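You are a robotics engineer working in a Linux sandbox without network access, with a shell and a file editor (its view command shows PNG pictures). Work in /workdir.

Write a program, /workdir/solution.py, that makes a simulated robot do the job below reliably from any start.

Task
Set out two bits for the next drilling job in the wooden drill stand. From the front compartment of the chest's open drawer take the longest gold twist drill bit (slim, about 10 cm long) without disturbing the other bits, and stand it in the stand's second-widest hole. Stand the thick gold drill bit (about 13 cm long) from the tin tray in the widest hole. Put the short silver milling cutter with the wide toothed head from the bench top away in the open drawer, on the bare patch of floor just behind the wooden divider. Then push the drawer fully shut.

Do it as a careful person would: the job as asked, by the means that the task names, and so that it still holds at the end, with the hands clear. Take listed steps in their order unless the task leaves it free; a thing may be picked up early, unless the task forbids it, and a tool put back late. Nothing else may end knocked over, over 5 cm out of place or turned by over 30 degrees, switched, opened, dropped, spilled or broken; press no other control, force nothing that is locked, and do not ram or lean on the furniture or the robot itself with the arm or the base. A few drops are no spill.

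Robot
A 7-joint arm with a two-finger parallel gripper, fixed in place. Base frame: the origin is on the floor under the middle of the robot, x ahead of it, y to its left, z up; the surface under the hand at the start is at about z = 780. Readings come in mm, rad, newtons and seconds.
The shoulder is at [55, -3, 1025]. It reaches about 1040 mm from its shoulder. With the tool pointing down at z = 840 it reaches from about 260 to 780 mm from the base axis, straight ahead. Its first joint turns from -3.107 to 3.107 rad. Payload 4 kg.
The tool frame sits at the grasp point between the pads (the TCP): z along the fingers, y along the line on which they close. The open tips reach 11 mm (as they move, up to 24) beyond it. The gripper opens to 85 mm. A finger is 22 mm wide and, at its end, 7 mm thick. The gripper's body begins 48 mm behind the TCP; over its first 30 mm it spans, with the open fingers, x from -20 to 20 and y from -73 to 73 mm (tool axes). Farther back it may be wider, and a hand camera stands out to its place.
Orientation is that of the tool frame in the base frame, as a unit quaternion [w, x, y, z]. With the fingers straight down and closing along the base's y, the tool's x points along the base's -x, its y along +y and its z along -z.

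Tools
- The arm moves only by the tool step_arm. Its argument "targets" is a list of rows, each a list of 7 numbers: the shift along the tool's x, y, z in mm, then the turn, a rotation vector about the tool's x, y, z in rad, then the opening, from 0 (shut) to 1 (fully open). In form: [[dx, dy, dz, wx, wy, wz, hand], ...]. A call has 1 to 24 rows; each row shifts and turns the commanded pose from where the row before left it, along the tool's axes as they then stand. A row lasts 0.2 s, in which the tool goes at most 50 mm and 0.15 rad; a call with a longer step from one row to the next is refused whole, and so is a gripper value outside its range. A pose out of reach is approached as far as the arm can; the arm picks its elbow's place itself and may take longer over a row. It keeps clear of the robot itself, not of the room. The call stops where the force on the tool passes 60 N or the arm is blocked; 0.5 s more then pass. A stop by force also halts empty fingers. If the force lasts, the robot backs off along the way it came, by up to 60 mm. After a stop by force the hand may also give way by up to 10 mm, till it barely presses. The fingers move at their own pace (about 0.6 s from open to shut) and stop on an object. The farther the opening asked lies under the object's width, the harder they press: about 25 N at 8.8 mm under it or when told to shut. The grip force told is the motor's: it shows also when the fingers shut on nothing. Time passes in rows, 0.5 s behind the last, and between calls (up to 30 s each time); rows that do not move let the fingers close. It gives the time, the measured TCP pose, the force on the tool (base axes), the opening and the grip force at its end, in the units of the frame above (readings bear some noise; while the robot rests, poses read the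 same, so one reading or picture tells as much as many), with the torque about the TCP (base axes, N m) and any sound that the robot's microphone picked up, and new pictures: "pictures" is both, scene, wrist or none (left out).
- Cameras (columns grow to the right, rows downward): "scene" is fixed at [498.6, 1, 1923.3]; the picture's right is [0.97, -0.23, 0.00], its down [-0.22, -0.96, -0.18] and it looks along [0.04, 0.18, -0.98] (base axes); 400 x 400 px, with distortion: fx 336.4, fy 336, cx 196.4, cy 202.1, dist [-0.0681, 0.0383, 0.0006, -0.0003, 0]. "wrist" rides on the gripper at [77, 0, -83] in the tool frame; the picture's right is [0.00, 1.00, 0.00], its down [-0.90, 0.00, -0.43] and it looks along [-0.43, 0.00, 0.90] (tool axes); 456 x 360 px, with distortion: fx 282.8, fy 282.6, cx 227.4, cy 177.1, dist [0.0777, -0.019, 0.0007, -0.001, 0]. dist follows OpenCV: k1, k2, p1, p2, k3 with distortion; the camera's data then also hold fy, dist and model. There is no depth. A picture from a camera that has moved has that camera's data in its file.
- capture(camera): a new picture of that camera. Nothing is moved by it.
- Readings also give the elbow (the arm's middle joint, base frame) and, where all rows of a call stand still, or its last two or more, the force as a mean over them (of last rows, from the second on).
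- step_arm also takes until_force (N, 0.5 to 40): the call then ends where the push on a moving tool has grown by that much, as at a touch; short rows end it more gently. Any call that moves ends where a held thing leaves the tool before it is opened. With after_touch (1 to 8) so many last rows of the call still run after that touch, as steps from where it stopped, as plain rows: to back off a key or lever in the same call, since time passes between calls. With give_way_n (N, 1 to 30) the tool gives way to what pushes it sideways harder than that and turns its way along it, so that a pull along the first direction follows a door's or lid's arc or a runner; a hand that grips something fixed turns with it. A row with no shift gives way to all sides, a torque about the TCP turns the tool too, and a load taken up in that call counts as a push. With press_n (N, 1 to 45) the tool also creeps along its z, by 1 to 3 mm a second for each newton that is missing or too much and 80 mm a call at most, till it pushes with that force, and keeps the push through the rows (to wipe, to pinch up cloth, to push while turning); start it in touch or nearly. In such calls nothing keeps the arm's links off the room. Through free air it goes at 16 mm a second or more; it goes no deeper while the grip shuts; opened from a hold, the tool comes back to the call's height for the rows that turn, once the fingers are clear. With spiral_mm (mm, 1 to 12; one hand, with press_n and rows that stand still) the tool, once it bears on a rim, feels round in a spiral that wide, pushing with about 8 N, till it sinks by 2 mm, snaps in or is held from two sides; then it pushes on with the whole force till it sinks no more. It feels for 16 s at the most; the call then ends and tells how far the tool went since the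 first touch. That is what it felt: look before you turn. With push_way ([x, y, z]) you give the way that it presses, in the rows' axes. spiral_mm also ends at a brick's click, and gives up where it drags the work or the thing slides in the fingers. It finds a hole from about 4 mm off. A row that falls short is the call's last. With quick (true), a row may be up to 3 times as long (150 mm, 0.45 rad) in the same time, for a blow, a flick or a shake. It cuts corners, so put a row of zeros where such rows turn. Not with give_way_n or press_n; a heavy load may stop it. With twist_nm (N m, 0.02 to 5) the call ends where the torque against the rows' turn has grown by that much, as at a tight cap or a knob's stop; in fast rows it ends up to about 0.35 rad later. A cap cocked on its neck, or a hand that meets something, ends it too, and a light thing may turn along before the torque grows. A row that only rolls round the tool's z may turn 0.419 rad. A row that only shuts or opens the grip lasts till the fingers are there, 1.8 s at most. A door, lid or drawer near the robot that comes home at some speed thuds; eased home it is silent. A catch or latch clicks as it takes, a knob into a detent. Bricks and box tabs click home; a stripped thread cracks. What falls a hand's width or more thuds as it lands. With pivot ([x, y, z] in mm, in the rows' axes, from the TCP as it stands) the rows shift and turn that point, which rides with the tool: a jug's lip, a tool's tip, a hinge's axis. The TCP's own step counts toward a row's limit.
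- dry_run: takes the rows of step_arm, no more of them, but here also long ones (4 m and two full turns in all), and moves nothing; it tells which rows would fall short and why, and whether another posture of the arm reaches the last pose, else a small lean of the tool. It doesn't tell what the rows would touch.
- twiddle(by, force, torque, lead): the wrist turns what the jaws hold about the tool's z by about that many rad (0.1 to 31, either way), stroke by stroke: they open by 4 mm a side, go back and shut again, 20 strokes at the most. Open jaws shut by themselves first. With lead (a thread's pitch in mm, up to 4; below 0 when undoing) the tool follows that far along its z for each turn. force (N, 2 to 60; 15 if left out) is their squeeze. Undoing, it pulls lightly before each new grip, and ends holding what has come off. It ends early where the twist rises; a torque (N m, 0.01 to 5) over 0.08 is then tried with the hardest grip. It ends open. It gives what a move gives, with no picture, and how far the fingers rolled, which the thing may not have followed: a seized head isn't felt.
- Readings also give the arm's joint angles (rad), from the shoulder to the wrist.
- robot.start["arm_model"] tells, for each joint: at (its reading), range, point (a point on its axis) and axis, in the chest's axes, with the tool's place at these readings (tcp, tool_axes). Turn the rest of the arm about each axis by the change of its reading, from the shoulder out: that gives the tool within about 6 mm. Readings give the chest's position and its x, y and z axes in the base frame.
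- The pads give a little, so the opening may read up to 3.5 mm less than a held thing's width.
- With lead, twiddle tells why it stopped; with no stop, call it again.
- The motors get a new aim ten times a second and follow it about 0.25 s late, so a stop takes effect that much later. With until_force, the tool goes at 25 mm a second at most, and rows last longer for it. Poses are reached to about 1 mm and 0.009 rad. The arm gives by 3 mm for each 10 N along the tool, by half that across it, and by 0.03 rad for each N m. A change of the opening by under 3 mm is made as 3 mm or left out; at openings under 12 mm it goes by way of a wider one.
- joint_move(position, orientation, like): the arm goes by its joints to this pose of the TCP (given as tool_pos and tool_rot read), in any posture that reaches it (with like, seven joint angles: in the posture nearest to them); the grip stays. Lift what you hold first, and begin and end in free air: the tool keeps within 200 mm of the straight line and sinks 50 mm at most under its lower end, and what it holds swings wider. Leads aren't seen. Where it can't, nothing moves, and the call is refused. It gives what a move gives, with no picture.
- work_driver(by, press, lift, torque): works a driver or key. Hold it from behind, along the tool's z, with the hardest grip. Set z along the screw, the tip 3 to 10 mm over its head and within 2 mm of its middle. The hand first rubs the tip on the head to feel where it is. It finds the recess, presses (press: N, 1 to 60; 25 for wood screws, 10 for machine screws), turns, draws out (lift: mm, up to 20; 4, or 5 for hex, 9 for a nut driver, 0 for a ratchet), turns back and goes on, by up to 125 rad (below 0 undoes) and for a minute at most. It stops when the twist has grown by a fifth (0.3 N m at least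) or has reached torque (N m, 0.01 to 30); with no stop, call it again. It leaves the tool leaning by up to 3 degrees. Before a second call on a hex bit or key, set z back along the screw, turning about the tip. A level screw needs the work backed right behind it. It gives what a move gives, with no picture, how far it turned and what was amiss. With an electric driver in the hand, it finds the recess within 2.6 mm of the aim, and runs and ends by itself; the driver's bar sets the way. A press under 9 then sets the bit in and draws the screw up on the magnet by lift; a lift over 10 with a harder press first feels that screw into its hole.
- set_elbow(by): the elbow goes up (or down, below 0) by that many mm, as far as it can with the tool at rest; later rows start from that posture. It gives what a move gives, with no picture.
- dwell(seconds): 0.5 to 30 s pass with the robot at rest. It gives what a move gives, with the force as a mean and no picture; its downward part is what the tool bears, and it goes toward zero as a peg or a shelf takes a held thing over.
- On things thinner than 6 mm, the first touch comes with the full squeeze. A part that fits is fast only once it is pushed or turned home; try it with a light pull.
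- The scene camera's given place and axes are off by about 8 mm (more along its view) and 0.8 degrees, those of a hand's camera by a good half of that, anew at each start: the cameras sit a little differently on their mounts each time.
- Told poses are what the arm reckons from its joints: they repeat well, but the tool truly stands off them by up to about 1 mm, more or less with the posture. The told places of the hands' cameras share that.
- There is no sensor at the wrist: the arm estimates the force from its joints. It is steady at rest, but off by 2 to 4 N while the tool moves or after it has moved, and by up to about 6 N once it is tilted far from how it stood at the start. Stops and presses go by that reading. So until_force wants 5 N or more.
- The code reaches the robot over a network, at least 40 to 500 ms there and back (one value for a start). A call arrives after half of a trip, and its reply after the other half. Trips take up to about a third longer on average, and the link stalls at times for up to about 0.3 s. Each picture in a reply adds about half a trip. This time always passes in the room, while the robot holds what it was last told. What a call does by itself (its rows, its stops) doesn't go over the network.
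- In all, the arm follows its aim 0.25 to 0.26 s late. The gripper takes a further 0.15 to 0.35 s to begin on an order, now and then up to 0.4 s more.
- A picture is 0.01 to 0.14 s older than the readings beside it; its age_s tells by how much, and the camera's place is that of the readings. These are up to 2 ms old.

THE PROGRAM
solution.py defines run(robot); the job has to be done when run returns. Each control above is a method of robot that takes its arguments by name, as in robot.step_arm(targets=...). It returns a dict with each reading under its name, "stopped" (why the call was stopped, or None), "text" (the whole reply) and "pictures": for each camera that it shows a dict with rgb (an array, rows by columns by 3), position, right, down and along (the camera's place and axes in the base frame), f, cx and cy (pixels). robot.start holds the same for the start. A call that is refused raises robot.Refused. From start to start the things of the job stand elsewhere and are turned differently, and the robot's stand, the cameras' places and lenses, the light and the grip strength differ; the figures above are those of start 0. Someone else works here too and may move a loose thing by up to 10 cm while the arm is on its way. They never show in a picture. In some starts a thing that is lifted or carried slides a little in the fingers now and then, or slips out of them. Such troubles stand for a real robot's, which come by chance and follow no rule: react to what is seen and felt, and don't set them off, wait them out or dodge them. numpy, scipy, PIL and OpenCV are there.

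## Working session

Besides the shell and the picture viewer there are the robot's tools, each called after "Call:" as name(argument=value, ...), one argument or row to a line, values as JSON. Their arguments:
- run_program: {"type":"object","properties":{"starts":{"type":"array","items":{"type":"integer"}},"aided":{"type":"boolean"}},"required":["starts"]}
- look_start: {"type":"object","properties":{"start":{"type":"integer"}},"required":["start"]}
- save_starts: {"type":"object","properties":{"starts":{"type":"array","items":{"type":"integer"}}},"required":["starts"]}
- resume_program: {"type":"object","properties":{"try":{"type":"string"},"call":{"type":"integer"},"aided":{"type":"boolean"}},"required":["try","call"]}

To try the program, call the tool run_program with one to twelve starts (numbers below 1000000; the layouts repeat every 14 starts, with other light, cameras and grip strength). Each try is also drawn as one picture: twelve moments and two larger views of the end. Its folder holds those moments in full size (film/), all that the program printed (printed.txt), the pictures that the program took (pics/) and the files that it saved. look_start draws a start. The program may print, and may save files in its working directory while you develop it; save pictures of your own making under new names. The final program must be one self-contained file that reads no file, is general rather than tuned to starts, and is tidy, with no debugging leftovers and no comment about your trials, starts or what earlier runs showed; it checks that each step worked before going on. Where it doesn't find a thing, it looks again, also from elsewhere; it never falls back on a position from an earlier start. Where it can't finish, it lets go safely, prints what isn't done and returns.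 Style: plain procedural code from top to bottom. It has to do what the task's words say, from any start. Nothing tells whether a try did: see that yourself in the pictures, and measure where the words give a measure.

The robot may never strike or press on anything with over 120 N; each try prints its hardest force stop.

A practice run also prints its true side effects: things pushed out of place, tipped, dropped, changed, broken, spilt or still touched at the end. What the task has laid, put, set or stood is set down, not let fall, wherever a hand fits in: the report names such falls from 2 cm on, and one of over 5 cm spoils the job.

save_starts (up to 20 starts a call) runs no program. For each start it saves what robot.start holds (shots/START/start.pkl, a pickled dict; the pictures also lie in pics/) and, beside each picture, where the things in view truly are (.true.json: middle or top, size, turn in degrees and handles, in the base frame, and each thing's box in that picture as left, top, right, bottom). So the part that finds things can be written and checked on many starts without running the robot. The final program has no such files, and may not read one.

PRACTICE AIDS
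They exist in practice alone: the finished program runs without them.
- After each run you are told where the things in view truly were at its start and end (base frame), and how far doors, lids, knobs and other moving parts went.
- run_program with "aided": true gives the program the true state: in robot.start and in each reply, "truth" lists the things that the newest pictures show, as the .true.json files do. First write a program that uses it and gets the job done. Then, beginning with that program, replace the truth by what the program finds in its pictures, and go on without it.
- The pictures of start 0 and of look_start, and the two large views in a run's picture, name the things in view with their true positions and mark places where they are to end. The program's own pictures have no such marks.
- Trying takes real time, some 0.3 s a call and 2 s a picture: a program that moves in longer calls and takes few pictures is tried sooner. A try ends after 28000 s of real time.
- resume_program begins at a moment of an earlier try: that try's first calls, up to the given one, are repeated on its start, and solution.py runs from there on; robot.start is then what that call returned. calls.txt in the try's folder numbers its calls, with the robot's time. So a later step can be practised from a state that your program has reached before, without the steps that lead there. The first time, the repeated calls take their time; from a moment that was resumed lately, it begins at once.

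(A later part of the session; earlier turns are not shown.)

View /tmp/m0.png

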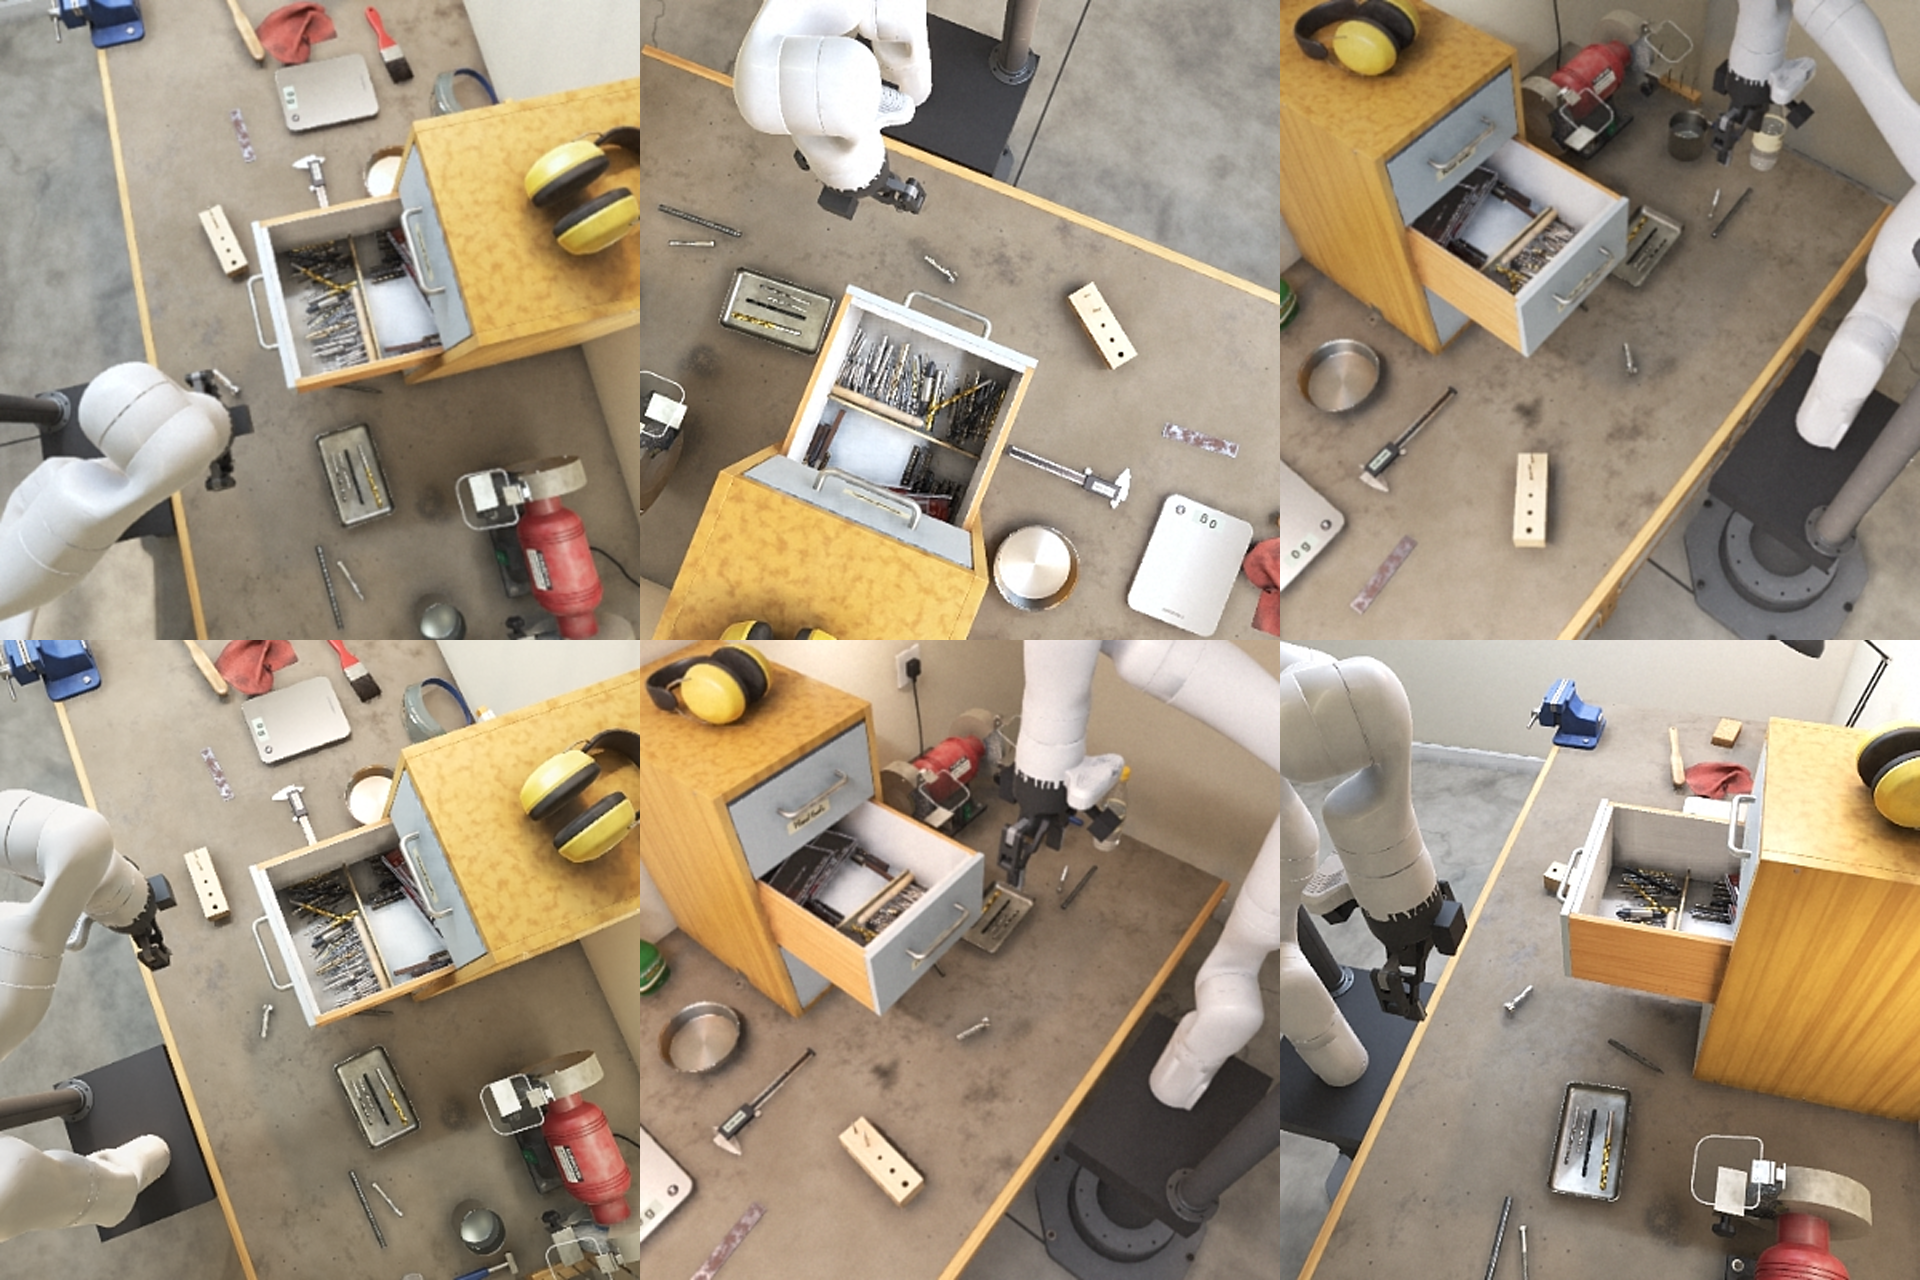

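View /tmp/m1.png

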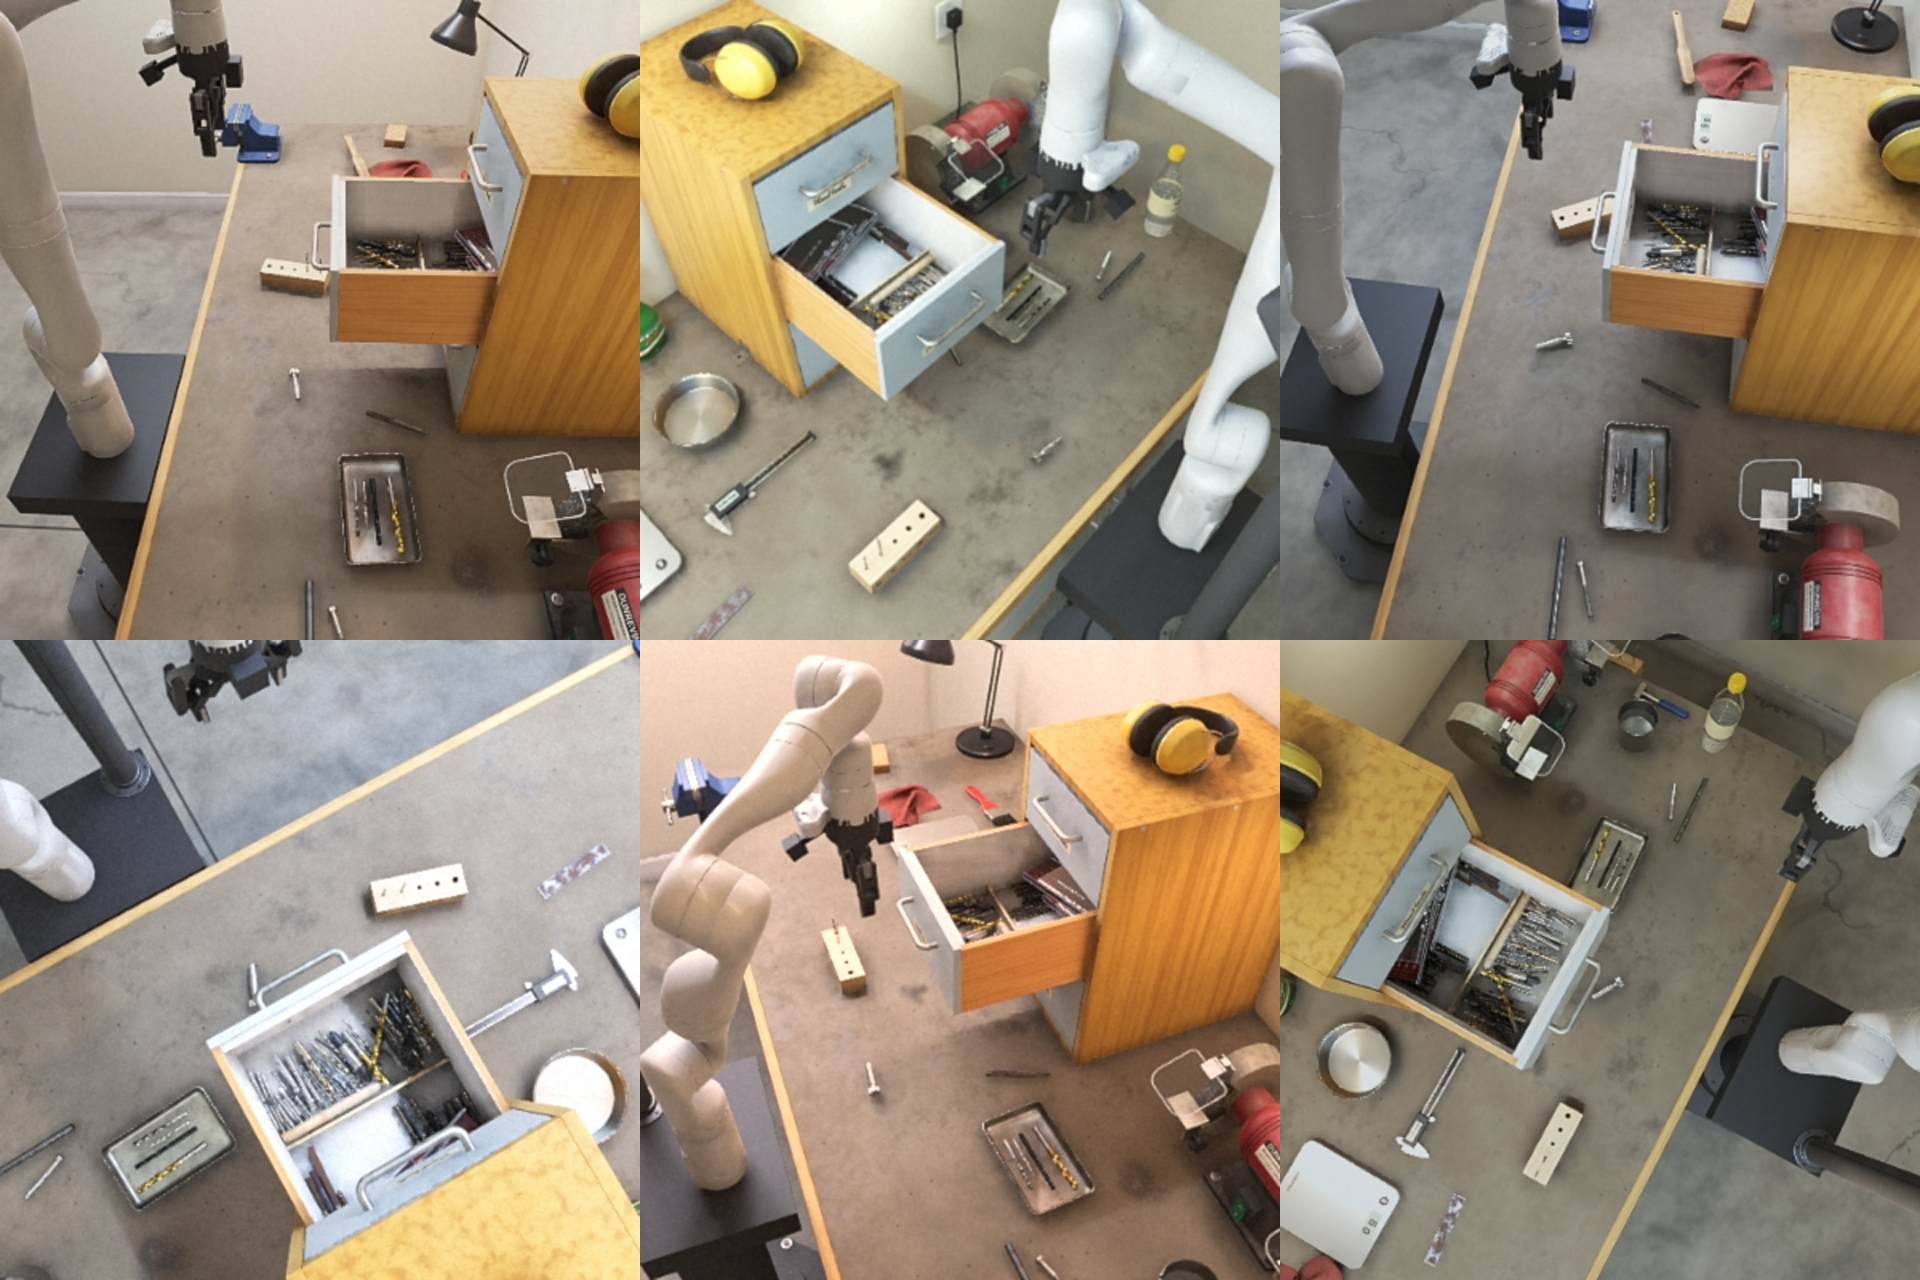

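```bash
cd /workdir; python3 -c "
import cv2,numpy as np
ims=[cv2.imread(f'shots/{s}/pics/000_wrist.png') for s in range(14)]
while len(ims)<16: ims.append(ims[0]*0)
cv2.imwrite(f'/tmp/w.png',np.vstack([np.hstack(ims[i*4:i*4+4]) for i in range(4)]))
"
```

```text
(no output)
```

View /tmp/w.png

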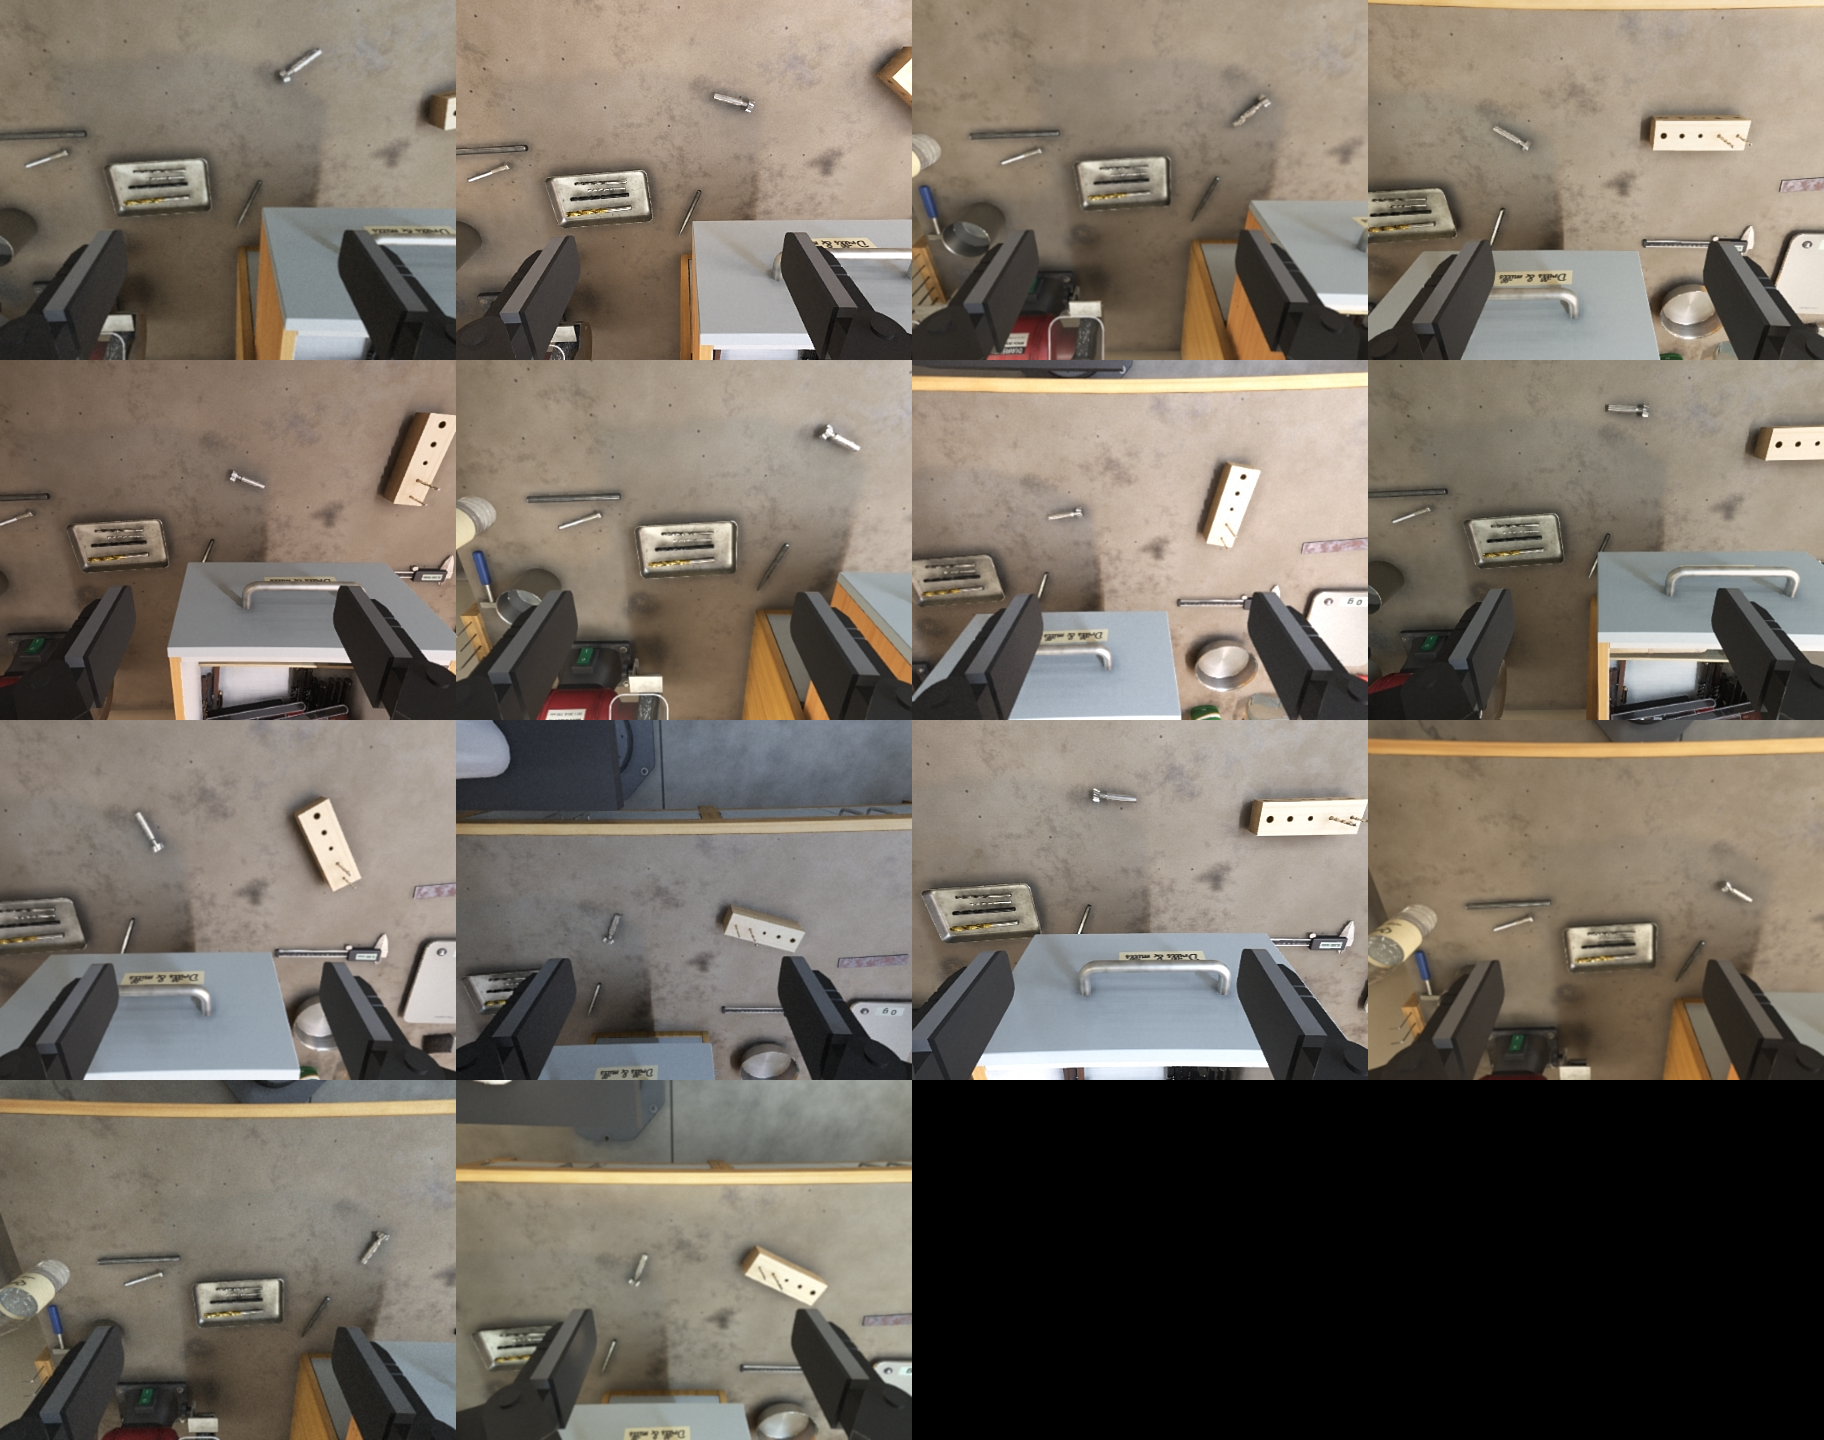

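```bash
mkdir -p /workdir/dev; cd /workdir; cat > dev/base0.py <<'E'
import numpy as np, cv2, pickle, time
from scipy.spatial.transform import Rotation as Rot
np.set_printoptions(precision=2, suppress=True, linewidth=200)
class S: pass
def q2m(q): return Rot.from_quat([q[1],q[2],q[3],q[0]]).as_matrix()
def m2q(R):
    q=Rot.from_matrix(R).as_quat(); return [float(q[3]),float(q[0]),float(q[1]),float(q[2])]
def rv(v): return Rot.from_rotvec(v).as_matrix()
def note(r):
    S.r=r; S.p=np.array(r['tool_pos'],float); S.R=q2m(r['tool_rot']); S.q=np.array(r['joint angles']); return r
def down(yaw=0,pitch=0):
    # yaw about base z, pitch about tool y (deg)
    return rv([0,0,np.radians(yaw)])@np.diag([-1.,1,-1])@rv([0,np.radians(pitch),0])
def rows_to(p0,R0,p,R,hand,step=40,turn=0.13):
    w=Rot.from_matrix(R0.T@R).as_rotvec(); d=np.array(p,float)-p0
    n=int(max(1,np.ceil(np.linalg.norm(d)/step),np.ceil(np.linalg.norm(w)/turn)))
    return [[*map(float,(R0@rv(w*i/n)).T@d/n),*map(float,w/n),hand] for i in range(n)]
def move(p,R=None,hand=None,step=40,pic=None,**kw):
    if R is None: R=S.R
    if hand is not None: S.hand=hand
    rows=rows_to(S.p,S.R,p,R,S.hand,step)
    for i in range(0,len(rows),24):
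        k=dict(kw)
        r=note(S.robot.step_arm(targets=rows[i:i+24],**k))
        if r['stopped']: print('STOP',r['stopped']); break
    print('move t=%.1f'%r['time'],'err',S.p-p,np.degrees(Rot.from_matrix(R.T@S.R).as_rotvec()),'q',S.q,'F',r['ft_force'],'open',r['opening'])
    if pic: snap(pic)
    return r
def snap(name,cam='wrist'):
    r=S.robot.capture(camera=cam)
    S.log.append((name,cam,dict(r),dict(S.r)))
    pickle.dump(S.log,open('log.pkl','wb'))
    return r
def begin(robot):
    S.robot=robot; S.log=[]; S.hand=1.0; note(robot.start)
E
cat > dev/e1.py <<'E'
def run(robot):
    begin(robot)
    move([400,200,1300],down(0,0),pic='a')
    print(S.r['text']); print(S.log[-1][2].keys(), S.log[-1][2]['text'])
    move([540,200,1280],down(0,10),pic='b')
    move([560,240,1180],down(0,10),pic='c')
    move([560,250,1150],down(-42,10),pic='d')
    snap('s','scene')
    move([480,300,1250],down(0,0))
    move([350,400,1250],down(0,0))
    move([350,420,950],down(0,10),pic='e')
    move([330,420,900],down(0,-20),pic='f')
    move([330,145,900],down(0,10),pic='g')
    move([330,-112,950],down(0,10))
    move([560,-112,900],down(0,10),pic='h')
    snap('s2','scene')
E
cat dev/base0.py dev/e1.py > solution.py; python3 - <<'E'
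import numpy as np
from scipy.spatial.transform import Rotation as Rot
R=np.diag([-1.,1,-1])@Rot.from_rotvec([0,np.radians(10),0]).as_matrix()
print(R[:,2], R@np.array([-.43,0,.9]))
E
```

```text
[-0.17364818  0.         -0.98480775] [ 0.26718397  0.         -0.96099569]
```

Call:
run_program(
  starts=[0],
  aided=true,
)

```text
start 0: the program ran to its end; ended at 21 s after 21 calls; force stops 0; side effects: none; picture: runs/002_start0/film.png
truly, at the start (base frame, mm): 6.8 mm twist drill bit middle [556.0, 261.0, 1015.0], turned -42.0 degrees; 8 mm hole of the drill stand top [402.0, 415.0, 790.0], turned -77.0 degrees; used 10 mm twist drill bit middle [584.0, -112.0, 789.0], turned -84.0 degrees; 10 mm hole of the drill stand top [408.0, 385.0, 790.0], turned -77.0 degrees; T-slot mill middle [337.0, 145.0, 788.0], turned -55.0 degrees; drill drawer back compartment top [672.0, 172.0, 1005.0], turned -90.0 degrees; drill drawer middle [639.0, 200.0, 1051.0], slid to 232.0 (shut 0.0, open 285.0); thread tap middle [556.0, 96.0, 1010.0], turned -4.0 degrees; spotting drill middle [548.0, 126.0, 1009.0], turned 4.0 degrees; end mill middle [562.0, 115.0, 1007.0], turned 8.0 degrees; spotting drill middle [567.0, 137.0, 1009.0], turned -1.0 degrees; stub drill bit middle [560.0, 162.0, 1013.0], turned 7.0 degrees; thread tap middle [593.0, 105.0, 1007.0], turned 9.0 degrees; transfer punch middle [571.0, 151.0, 1006.0], turned -171.0 degrees; thread tap middle [592.0, 115.0, 1007.0], turned 9.0 degrees; centre drill middle [599.0, 100.0, 1007.0], turned 5.0 degrees
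truly, at the end (base frame, mm): 6.8 mm twist drill bit middle [556.0, 261.0, 1015.0], turned -42.0 degrees; 8 mm hole of the drill stand top [402.0, 415.0, 790.0], turned -77.0 degrees; used 10 mm twist drill bit middle [584.0, -112.0, 789.0], turned -84.0 degrees; 10 mm hole of the drill stand top [408.0, 385.0, 790.0], turned -77.0 degrees; T-slot mill middle [337.0, 145.0, 788.0], turned -55.0 degrees; drill drawer back compartment top [672.0, 172.0, 1005.0], turned -90.0 degrees; drill drawer middle [639.0, 200.0, 1051.0], slid to 232.0 (shut 0.0, open 285.0); used 8 mm twist drill bit middle [553.0, -106.0, 788.0], turned -86.0 degrees; tin tray middle [555.0, -100.0, 789.0], turned -86.0 degrees; 4 mm twist drill bit middle [536.0, -90.0, 786.0], turned -87.0 degrees; used 6.5 mm twist drill bit middle [522.0, -100.0, 787.0], turned -88.0 degrees; left tool rest middle [767.0, -181.0, 906.0], slid to 0.0 (shut 0.0, open 14.0); centre punch middle [600.0, 70.0, 785.0], turned -22.0 degrees; left eye shield middle [754.0, -173.0, 995.0], turned to -0.0 degrees (shut 0.0, open 95.0); cut-off bolt middle [499.0, -298.0, 785.0], turned -70.0 degrees; thread tap middle [556.0, 96.0, 1010.0], turned -4.0 degrees
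truly, parts that move: drill drawer slides from 0 (shut) to 285 (open) mm: 232 at the start, 232 to 232 on the way, 232 at the end; left tool rest slides from 0 (shut) to 14 (open) mm: 0 at the start, 0 to 0 on the way, 0 at the end; left eye shield turns from 0 (shut) to 95 (open) degrees: -0 at the start, -0 to -0 on the way, -0 at the end; left tool rest knob turns from 0 (shut) to 90 (open) degrees: 0 at the start, 0 to 0 on the way, 0 at the end
move t=2.7 err [ -7.4 -47.7 -29.1] [0.   0.11 0.11] q [ 0.11  0.24 -0.49  0.87  0.13  2.05  2.61] F [0.6, 0.5, 3.0] open 85.2
time: 2.7
tool_pos: [392.6, 152.3, 1270.9]
tool_rot: [-0.001, 0.001, 1.0, 0.0]
ft_force: [0.6, 0.5, 3.0]
wrist_torque: [-0.14, 0.03, -0.17]
opening: 85.2
gripper_force: 0.1
joint angles: [0.112, 0.239, -0.494, 0.874, 0.126, 2.053, 2.606]
elbow: [157.2, 5.0, 1434.0]
out of reach, approached as far as the arm can: row 4 (row 4: joint 6 at its end (1 is at the shoulder); short by 16.0 mm and 0.0 rad)
joints allow a turn about the tool's z of: [5.76, -0.349]
chest position: [-0.1, -0.1, 1024.8]
chest axes: [[1.0, 0.0, 0.0], [0.0, 1.0, 0.0], [0.0, 0.0, 1.0]]
dict_keys(['stopped', 'text', 'taken', 'truth', 'pictures']) taken
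move t=5.0 err [-138.3  -44.6  -11. ] [-0.47 -9.77  0.07] q [ 0.39  0.23 -0.05  0.86  0.    2.05  2.71] F [0.3, -0.7, 1.5] open 85.2
move t=6.0 err [-123.3  -65.6   67.6] [-0.11 -7.94 -0.01] q [ 0.39  0.34 -0.05  0.78  0.    2.05  2.7 ] F [0.2, -0.9, 2.2] open 85.2
move t=8.1 err [-0.6  0.   0.3] [-0.33  0.08  0.23] q [ 0.33  0.77 -0.21  0.39 -0.02  2.05  1.91] F [0.7, -0.5, 0.2] open 85.2
move t=8.9 err [ 71.6 -46.2 -92.9] [-3.86  8.42 38.35] q [ 0.35  0.75 -0.22  0.41 -0.01  2.04  1.96] F [1.6, -0.9, -0.6] open 85.2
move t=10.6 err [ 85.2 -62.1 -38.2] [-2.19  3.34 16.33] q [ 0.67  0.57 -0.06  0.54 -0.04  2.04  2.12] F [-0.2, -0.8, 0.8] open 85.2
move t=12.7 err [-0.5 -0.2 -0.2] [ 0.   -0.24  0.  ] q [ 0.79  0.64 -0.17  1.3  -0.04  1.32  2.22] F [0.5, -1.5, -0.6] open 85.2
move t=14.1 err [ 1.  -1.2  0.4] [ 0.09  0.66 -0.13] q [1.26 0.52 0.11 1.74 0.36 0.79 1.73] F [1.5, -0.2, 0.0] open 85.2
move t=16.1 err [-1.5  0.1 -0.8] [-0.35 -0.24  0.08] q [ 0.39  0.31 -0.04  2.04 -0.08  0.94  2.77] F [1.4, 0.6, 1.2] open 85.2
move t=18.6 err [-0.6 -0.1  0.7] [ 0.11 -0.48  0.01] q [-1.15  0.38 -1.06  1.96  0.37  1.19  3.06] F [0.3, 0.4, -1.2] open 85.2
move t=20.5 err [ 0.1  1.1 -1.5] [0.23 0.33 0.02] q [-0.62  0.91 -0.9   1.26  0.66  1.46  2.88] F [1.5, -0.7, 0.3] open 85.2
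```

```bash
cd /workdir; ls runs/002_start0 runs/002_start0/pics; cat runs/002_start0/calls.txt | cut -c1-200 | head -8; cat > dev/mont.py <<'E'
import sys,cv2,numpy as np
# usage: mont.py out scale cols files...
out,sc,cols=sys.argv[1],float(sys.argv[2]),int(sys.argv[3])
ims=[]
for f in sys.argv[4:]:
    im=cv2.imread(f); im=cv2.resize(im,None,fx=sc,fy=sc,interpolation=cv2.INTER_CUBIC if sc>1 else cv2.INTER_AREA)
    cv2.putText(im,'/'.join(f.split('/')[-3::2])[-30:],(4,14),0,0.45,(0,255,0),1); ims.append(im)
h=max(i.shape[0] for i in ims); w=max(i.shape[1] for i in ims)
ims=[cv2.copyMakeBorder(i,0,h-i.shape[0],0,w-i.shape[1],cv2.BORDER_CONSTANT) for i in ims]
while len(ims)%cols: ims.append(ims[0]*0)
cv2.imwrite(out,np.vstack([np.hstack(ims[i:i+cols]) for i in range(0,len(ims),cols)]))
E
python3 dev/mont.py /tmp/a.png 1.4 3 $(ls runs/002_start0/pics/*wrist.png | tail -8)
```

```text
runs/002_start0:
calls.txt
film
film.png
log.pkl
pics
printed.txt
solution.py

runs/002_start0/pics:
000_scene.json
000_scene.png
000_wrist.json
000_wrist.png
002_wrist.json
002_wrist.png
004_wrist.json
004_wrist.png
007_wrist.json
007_wrist.png
009_wrist.json
009_wrist.png
010_scene.json
010_scene.png
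014_wrist.json
014_wrist.png
017_wrist.json
017_wrist.png
019_wrist.json
019_wrist.png
023_wrist.json
023_wrist.png
024_scene.json
024_scene.png
1 2.7 s step_arm
2 2.8 s capture
3 5.0 s step_arm
4 5.0 s capture
5 6.0 s step_arm
6 6.0 s capture
7 8.1 s step_arm
8 8.1 s capture
```

View /tmp/a.png

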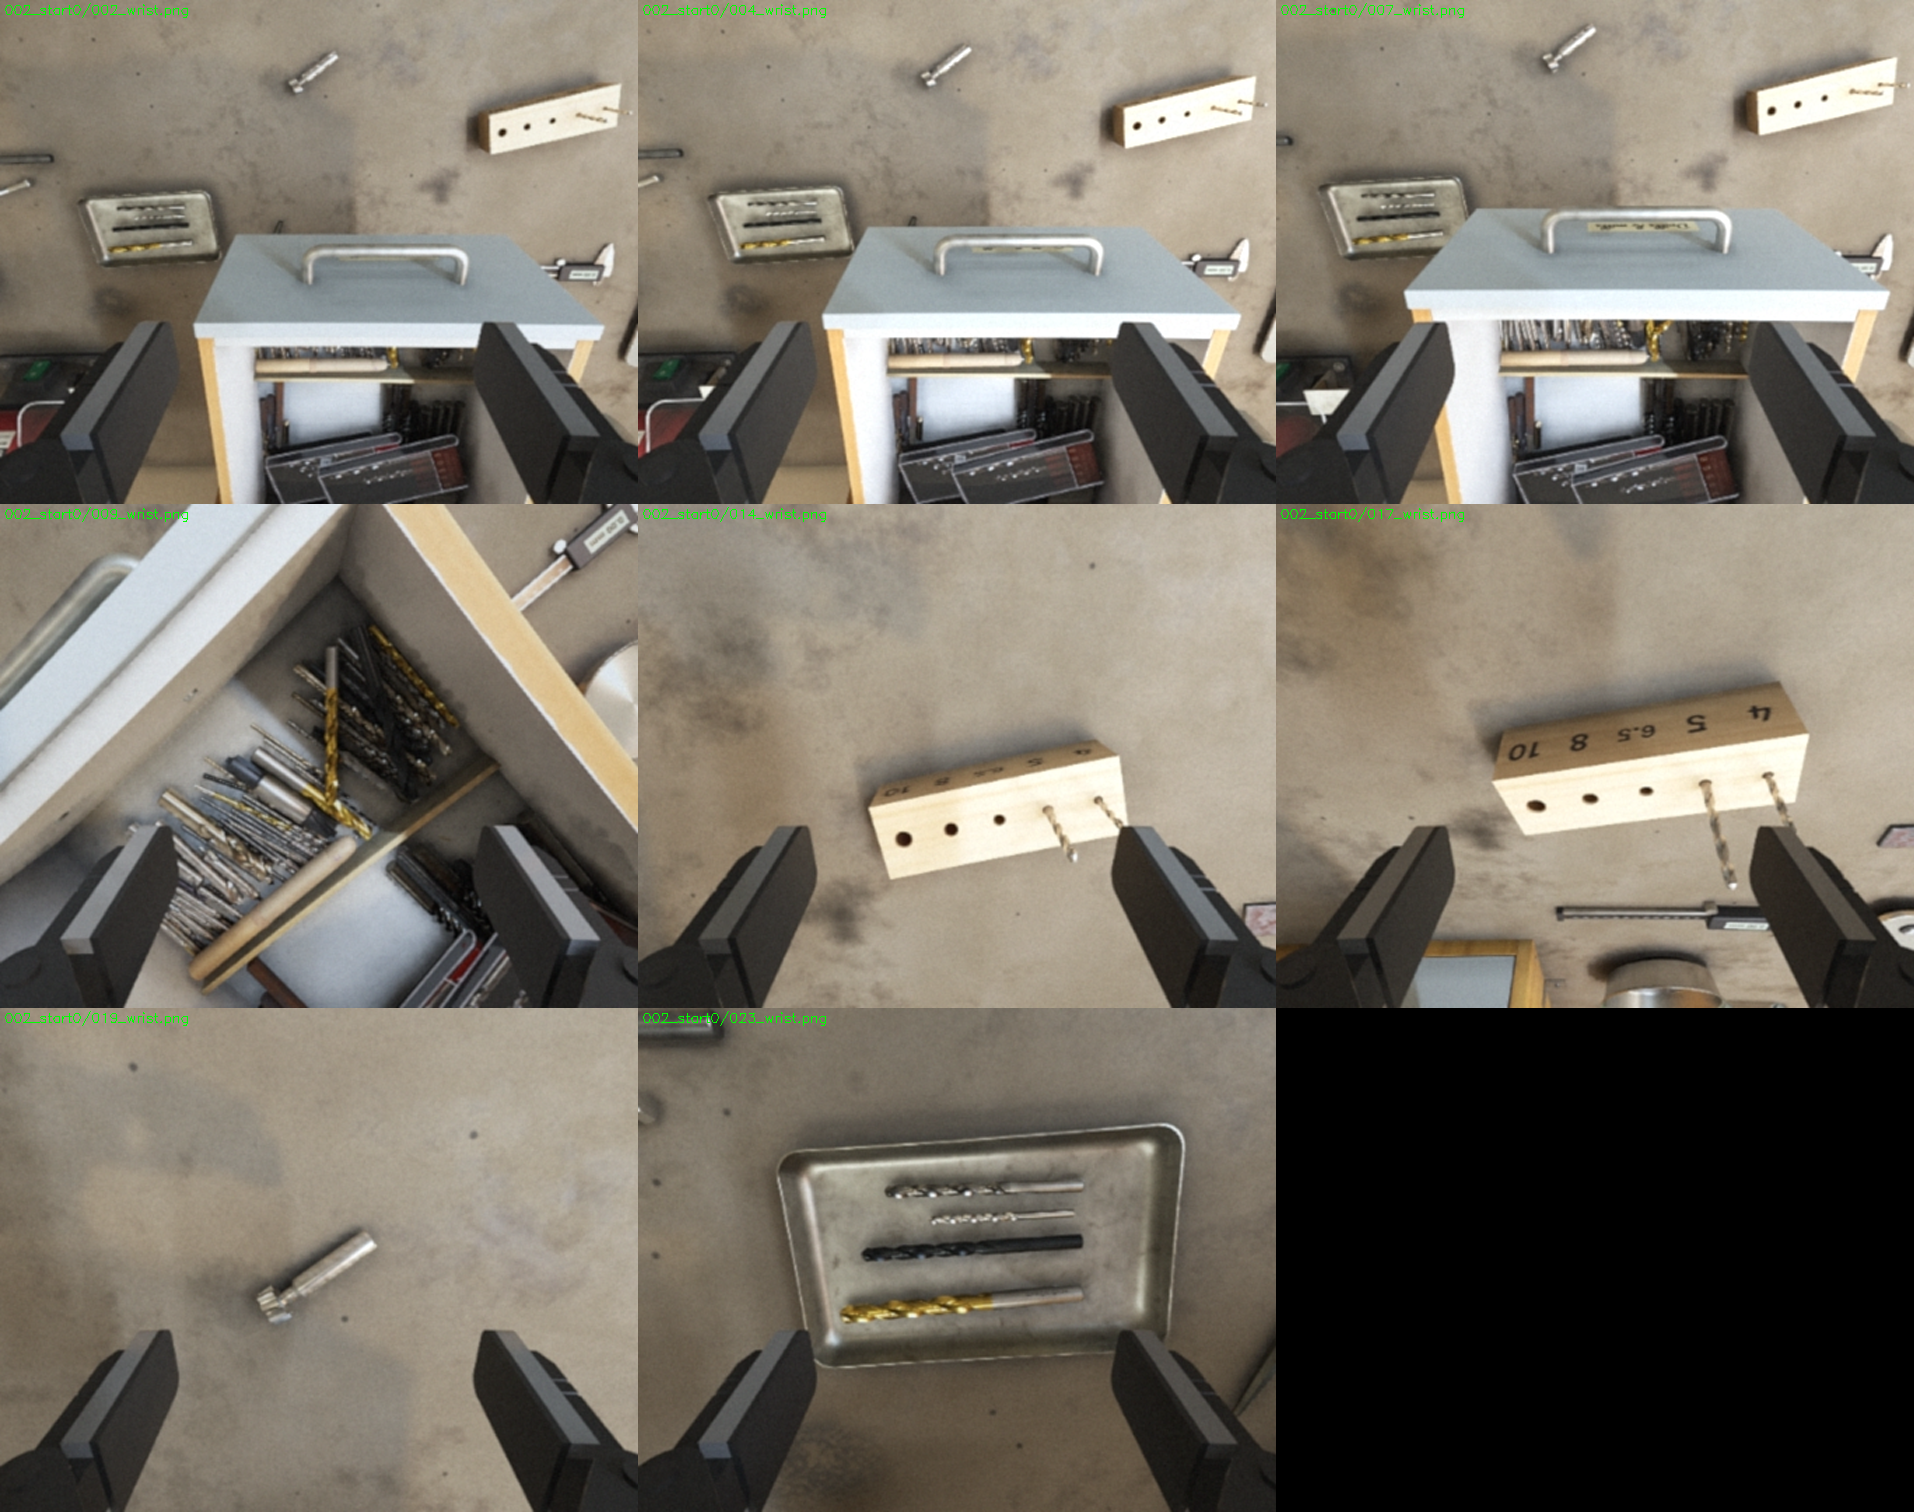

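```bash
cd /workdir; python3 -c "
import cv2
im=cv2.imread('runs/002_start0/pics/009_wrist.png')[70:270,130:360]
cv2.imwrite('/tmp/a.png',cv2.resize(im,None,fx=4.5,fy=4.5,interpolation=cv2.INTER_CUBIC))"; cat runs/002_start0/pics/009_wrist.json; ls runs/002_start0/film; python3 -c "
import pickle
L=pickle.load(open('/workdir/runs/002_start0/log.pkl','rb'))
for l in L:
    print(l[0],len(l[2]['truth']), type(l[2]['truth']))
for t in L[3][2]['truth']: print(t)
for t in L[4+2][2]['truth']: print(t)
" | cut -c1-260
```

```text
{"position": [515.0, 291.0, 1245.2], "right": [0.6709, 0.7416, 0.0056], "down": [0.7136, -0.6475, 0.2674], "along": [0.202, -0.1754, -0.9636], "f": 282.8, "cx": 227.4, "cy": 177.1, "fy": 282.6, "dist": [0.0777, -0.019, 0.0007, -0.001, 0], "model": "radial", "age_s": 0.11}00_0s.png
01_5s.png
02_5s.png
03_8s.png
04_8s.png
05_14s.png
06_14s.png
07_21s.png
08_21s.png
09_21s.png
10_21s.png
11_21s.png
a 16 <class 'list'>
b 16 <class 'list'>
c 16 <class 'list'>
d 16 <class 'list'>
s 16 <class 'list'>
e 16 <class 'list'>
f 16 <class 'list'>
g 16 <class 'list'>
h 16 <class 'list'>
s2 16 <class 'list'>
{'name': '6.8 mm twist drill bit', 'centre': [556.0, 261.0, 1015.0], 'size': [95.0, 7.0, 7.0], 'yaw': -42.0, 'tilt': 40, 'foot_top_z': [1008.0, 1022.0]}
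{'name': '8 mm hole of the drill stand', 'top': [402.0, 415.0, 790.0], 'size': [8.0, 8.0], 'yaw': -77.0}
{'name': 'used 10 mm twist drill bit', 'centre': [584.0, -112.0, 789.0], 'size': [133.0, 10.0, 10.0], 'yaw': -84.0, 'tilt': 0, 'foot_top_z': [784.0, 794.0]}
{'name': '10 mm hole of the drill stand', 'top': [408.0, 385.0, 790.0], 'size': [10.0, 10.0], 'yaw': -77.0}
{'name': 'T-slot mill', 'centre': [337.0, 145.0, 788.0], 'size': [68.0, 20.0, 20.0], 'yaw': -55.0, 'tilt': 4, 'foot_top_z': [776.0, 801.0]}
{'name': 'drill drawer back compartment', 'top': [672.0, 172.0, 1005.0], 'size': [84.0, 68.0], 'yaw': -90.0}
{'name': 'drill drawer', 'centre': [639.0, 200.0, 1051.0], 'handles': [[447.0, 200.0, 1086.0]], 'moves': 'slides', 'axis': [-1.0, 0.0, 0.0], 'now': 232.0, 'shut_open': [0.0, 285.0]}
{'name': '9 mm twist drill bit', 'centre': [573.0, 289.0, 1015.0], 'size': [109.0, 9.0, 9.0], 'yaw': -22.0, 'tilt': 23, 'foot_top_z': [1009.0, 1021.0]}
{'name': '3.5 mm twist drill bit', 'centre': [566.0, 250.0, 1007.0], 'size': [62.0, 4.0, 4.0], 'yaw': 11.0, 'tilt': 11, 'foot_top_z': [1005.0, 1009.0]}
{'name': 'corner rounding mill', 'centre': [568.0, 209.0, 1012.0], 'size': [84.0, 15.0, 15.0], 'yaw': 11.0, 'tilt': 0, 'foot_top_z': [1005.0, 1020.0]}
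{'name': 'end mill', 'centre': [580.0, 225.0, 1010.0], 'size': [91.0, 10.0, 10.0], 'yaw': 10.0, 'tilt': 6, 'foot_top_z': [1004.0, 1015.0]}
{'name': '3.5 mm twist drill bit', 'centre': [566.0, 265.0, 1007.0], 'size': [83.0, 4.0, 4.0], 'yaw': 10.0, 'tilt': 0, 'foot_top_z': [1005.0, 1009.0]}
{'name': '3 mm twist drill bit', 'centre': [555.0, 233.0, 1006.0], 'size': [67.0, 3.0, 3.0], 'yaw': 11.0, 'tilt': 7, 'foot_top_z': [1005.0, 1008.0]}
{'name': '3 mm twist drill bit', 'centre': [576.0, 258.0, 1006.0], 'size': [55.0, 3.0, 3.0], 'yaw': 15.0, 'tilt': 6, 'foot_top_z': [1005.0, 1008.0]}
{'name': '3 mm twist drill bit', 'centre': [567.0, 232.0, 1006.0], 'size': [66.0, 3.0, 3.0], 'yaw': 11.0, 'tilt': 3, 'foot_top_z': [1005.0, 1008.0]}
{'name': '3.5 mm twist drill bit', 'centre': [570.0, 269.0, 1007.0], 'size': [72.0, 4.0, 4.0], 'yaw': 9.0, 'tilt': 1, 'foot_top_z': [1005.0, 1009.0]}
{'name': '6.8 mm twist drill bit', 'centre': [556.0, 261.0, 1015.0], 'size': [95.0, 7.0, 7.0], 'yaw': -42.0, 'tilt': 40, 'foot_top_z': [1008.0, 1022.0]}
{'name': '8 mm hole of the drill stand', 'top': [402.0, 415.0, 790.0], 'size': [8.0, 8.0], 'yaw': -77.0}
{'name': 'used 10 mm twist drill bit', 'centre': [584.0, -112.0, 789.0], 'size': [133.0, 10.0, 10.0], 'yaw': -84.0, 'tilt': 0, 'foot_top_z': [784.0, 794.0]}
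{'name': '10 mm hole of the drill stand', 'top': [408.0, 385.0, 790.0], 'size': [10.0, 10.0], 'yaw': -77.0}
{'name': 'T-slot mill', 'centre': [337.0, 145.0, 788.0], 'size': [68.0, 20.0, 20.0], 'yaw': -55.0, 'tilt': 4, 'foot_top_z': [776.0, 801.0]}
{'name': 'drill drawer back compartment', 'top': [672.0, 172.0, 1005.0], 'size': [84.0, 68.0], 'yaw': -90.0}
{'name': 'drill drawer', 'centre': [639.0, 200.0, 1051.0], 'handles': [[447.0, 200.0, 1086.0]], 'moves': 'slides', 'axis': [-1.0, 0.0, 0.0], 'now': 232.0, 'shut_open': [0.0, 285.0]}
{'name': '5 mm twist drill bit', 'centre': [388.0, 473.0, 833.0], 'size': [86.0, 5.0, 5.0], 'yaw': -130.0, 'tilt': 90, 'foot_top_z': [790.0, 876.0]}
{'name': '4 mm twist drill bit', 'centre': [382.0, 502.0, 827.0], 'size': [75.0, 4.0, 4.0], 'yaw': 102.0, 'tilt': 90, 'foot_top_z': [790.0, 865.0]}
{'name': 'drill stand', 'centre': [395.0, 444.0, 800.0], 'size': [150.0, 50.0, 40.0], 'yaw': -77.0, 'tilt': 0, 'foot_top_z': [780.0, 820.0]}
{'name': '3 mm twist drill bit', 'centre': [555.0, 233.0, 1006.0], 'size': [67.0, 3.0, 3.0], 'yaw': 11.0, 'tilt': 7, 'foot_top_z': [1005.0, 1008.0]}
{'name': '3 mm twist drill bit', 'centre': [567.0, 232.0, 1006.0], 'size': [66.0, 3.0, 3.0], 'yaw': 11.0, 'tilt': 3, 'foot_top_z': [1005.0, 1008.0]}
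{'name': 'digital caliper', 'centre': [620.0, 495.0, 784.0], 'size': [230.0, 77.0, 8.0], 'yaw': -90.0, 'tilt': 0, 'foot_top_z': [780.0, 788.0]}
{'name': 'centre drill', 'centre': [597.0, 260.0, 1010.0], 'size': [60.0, 7.0, 7.0], 'yaw': 11.0, 'tilt': 36, 'foot_top_z': [1003.0, 1016.0]}
{'name': 'end mill', 'centre': [580.0, 225.0, 1010.0], 'size': [91.0, 10.0, 10.0], 'yaw': 10.0, 'tilt': 6, 'foot_top_z': [1004.0, 1015.0]}
{'name': 'corner rounding mill', 'centre': [568.0, 209.0, 1012.0], 'size': [84.0, 15.0, 15.0], 'yaw': 11.0, 'tilt': 0, 'foot_top_z': [1005.0, 1020.0]}
```

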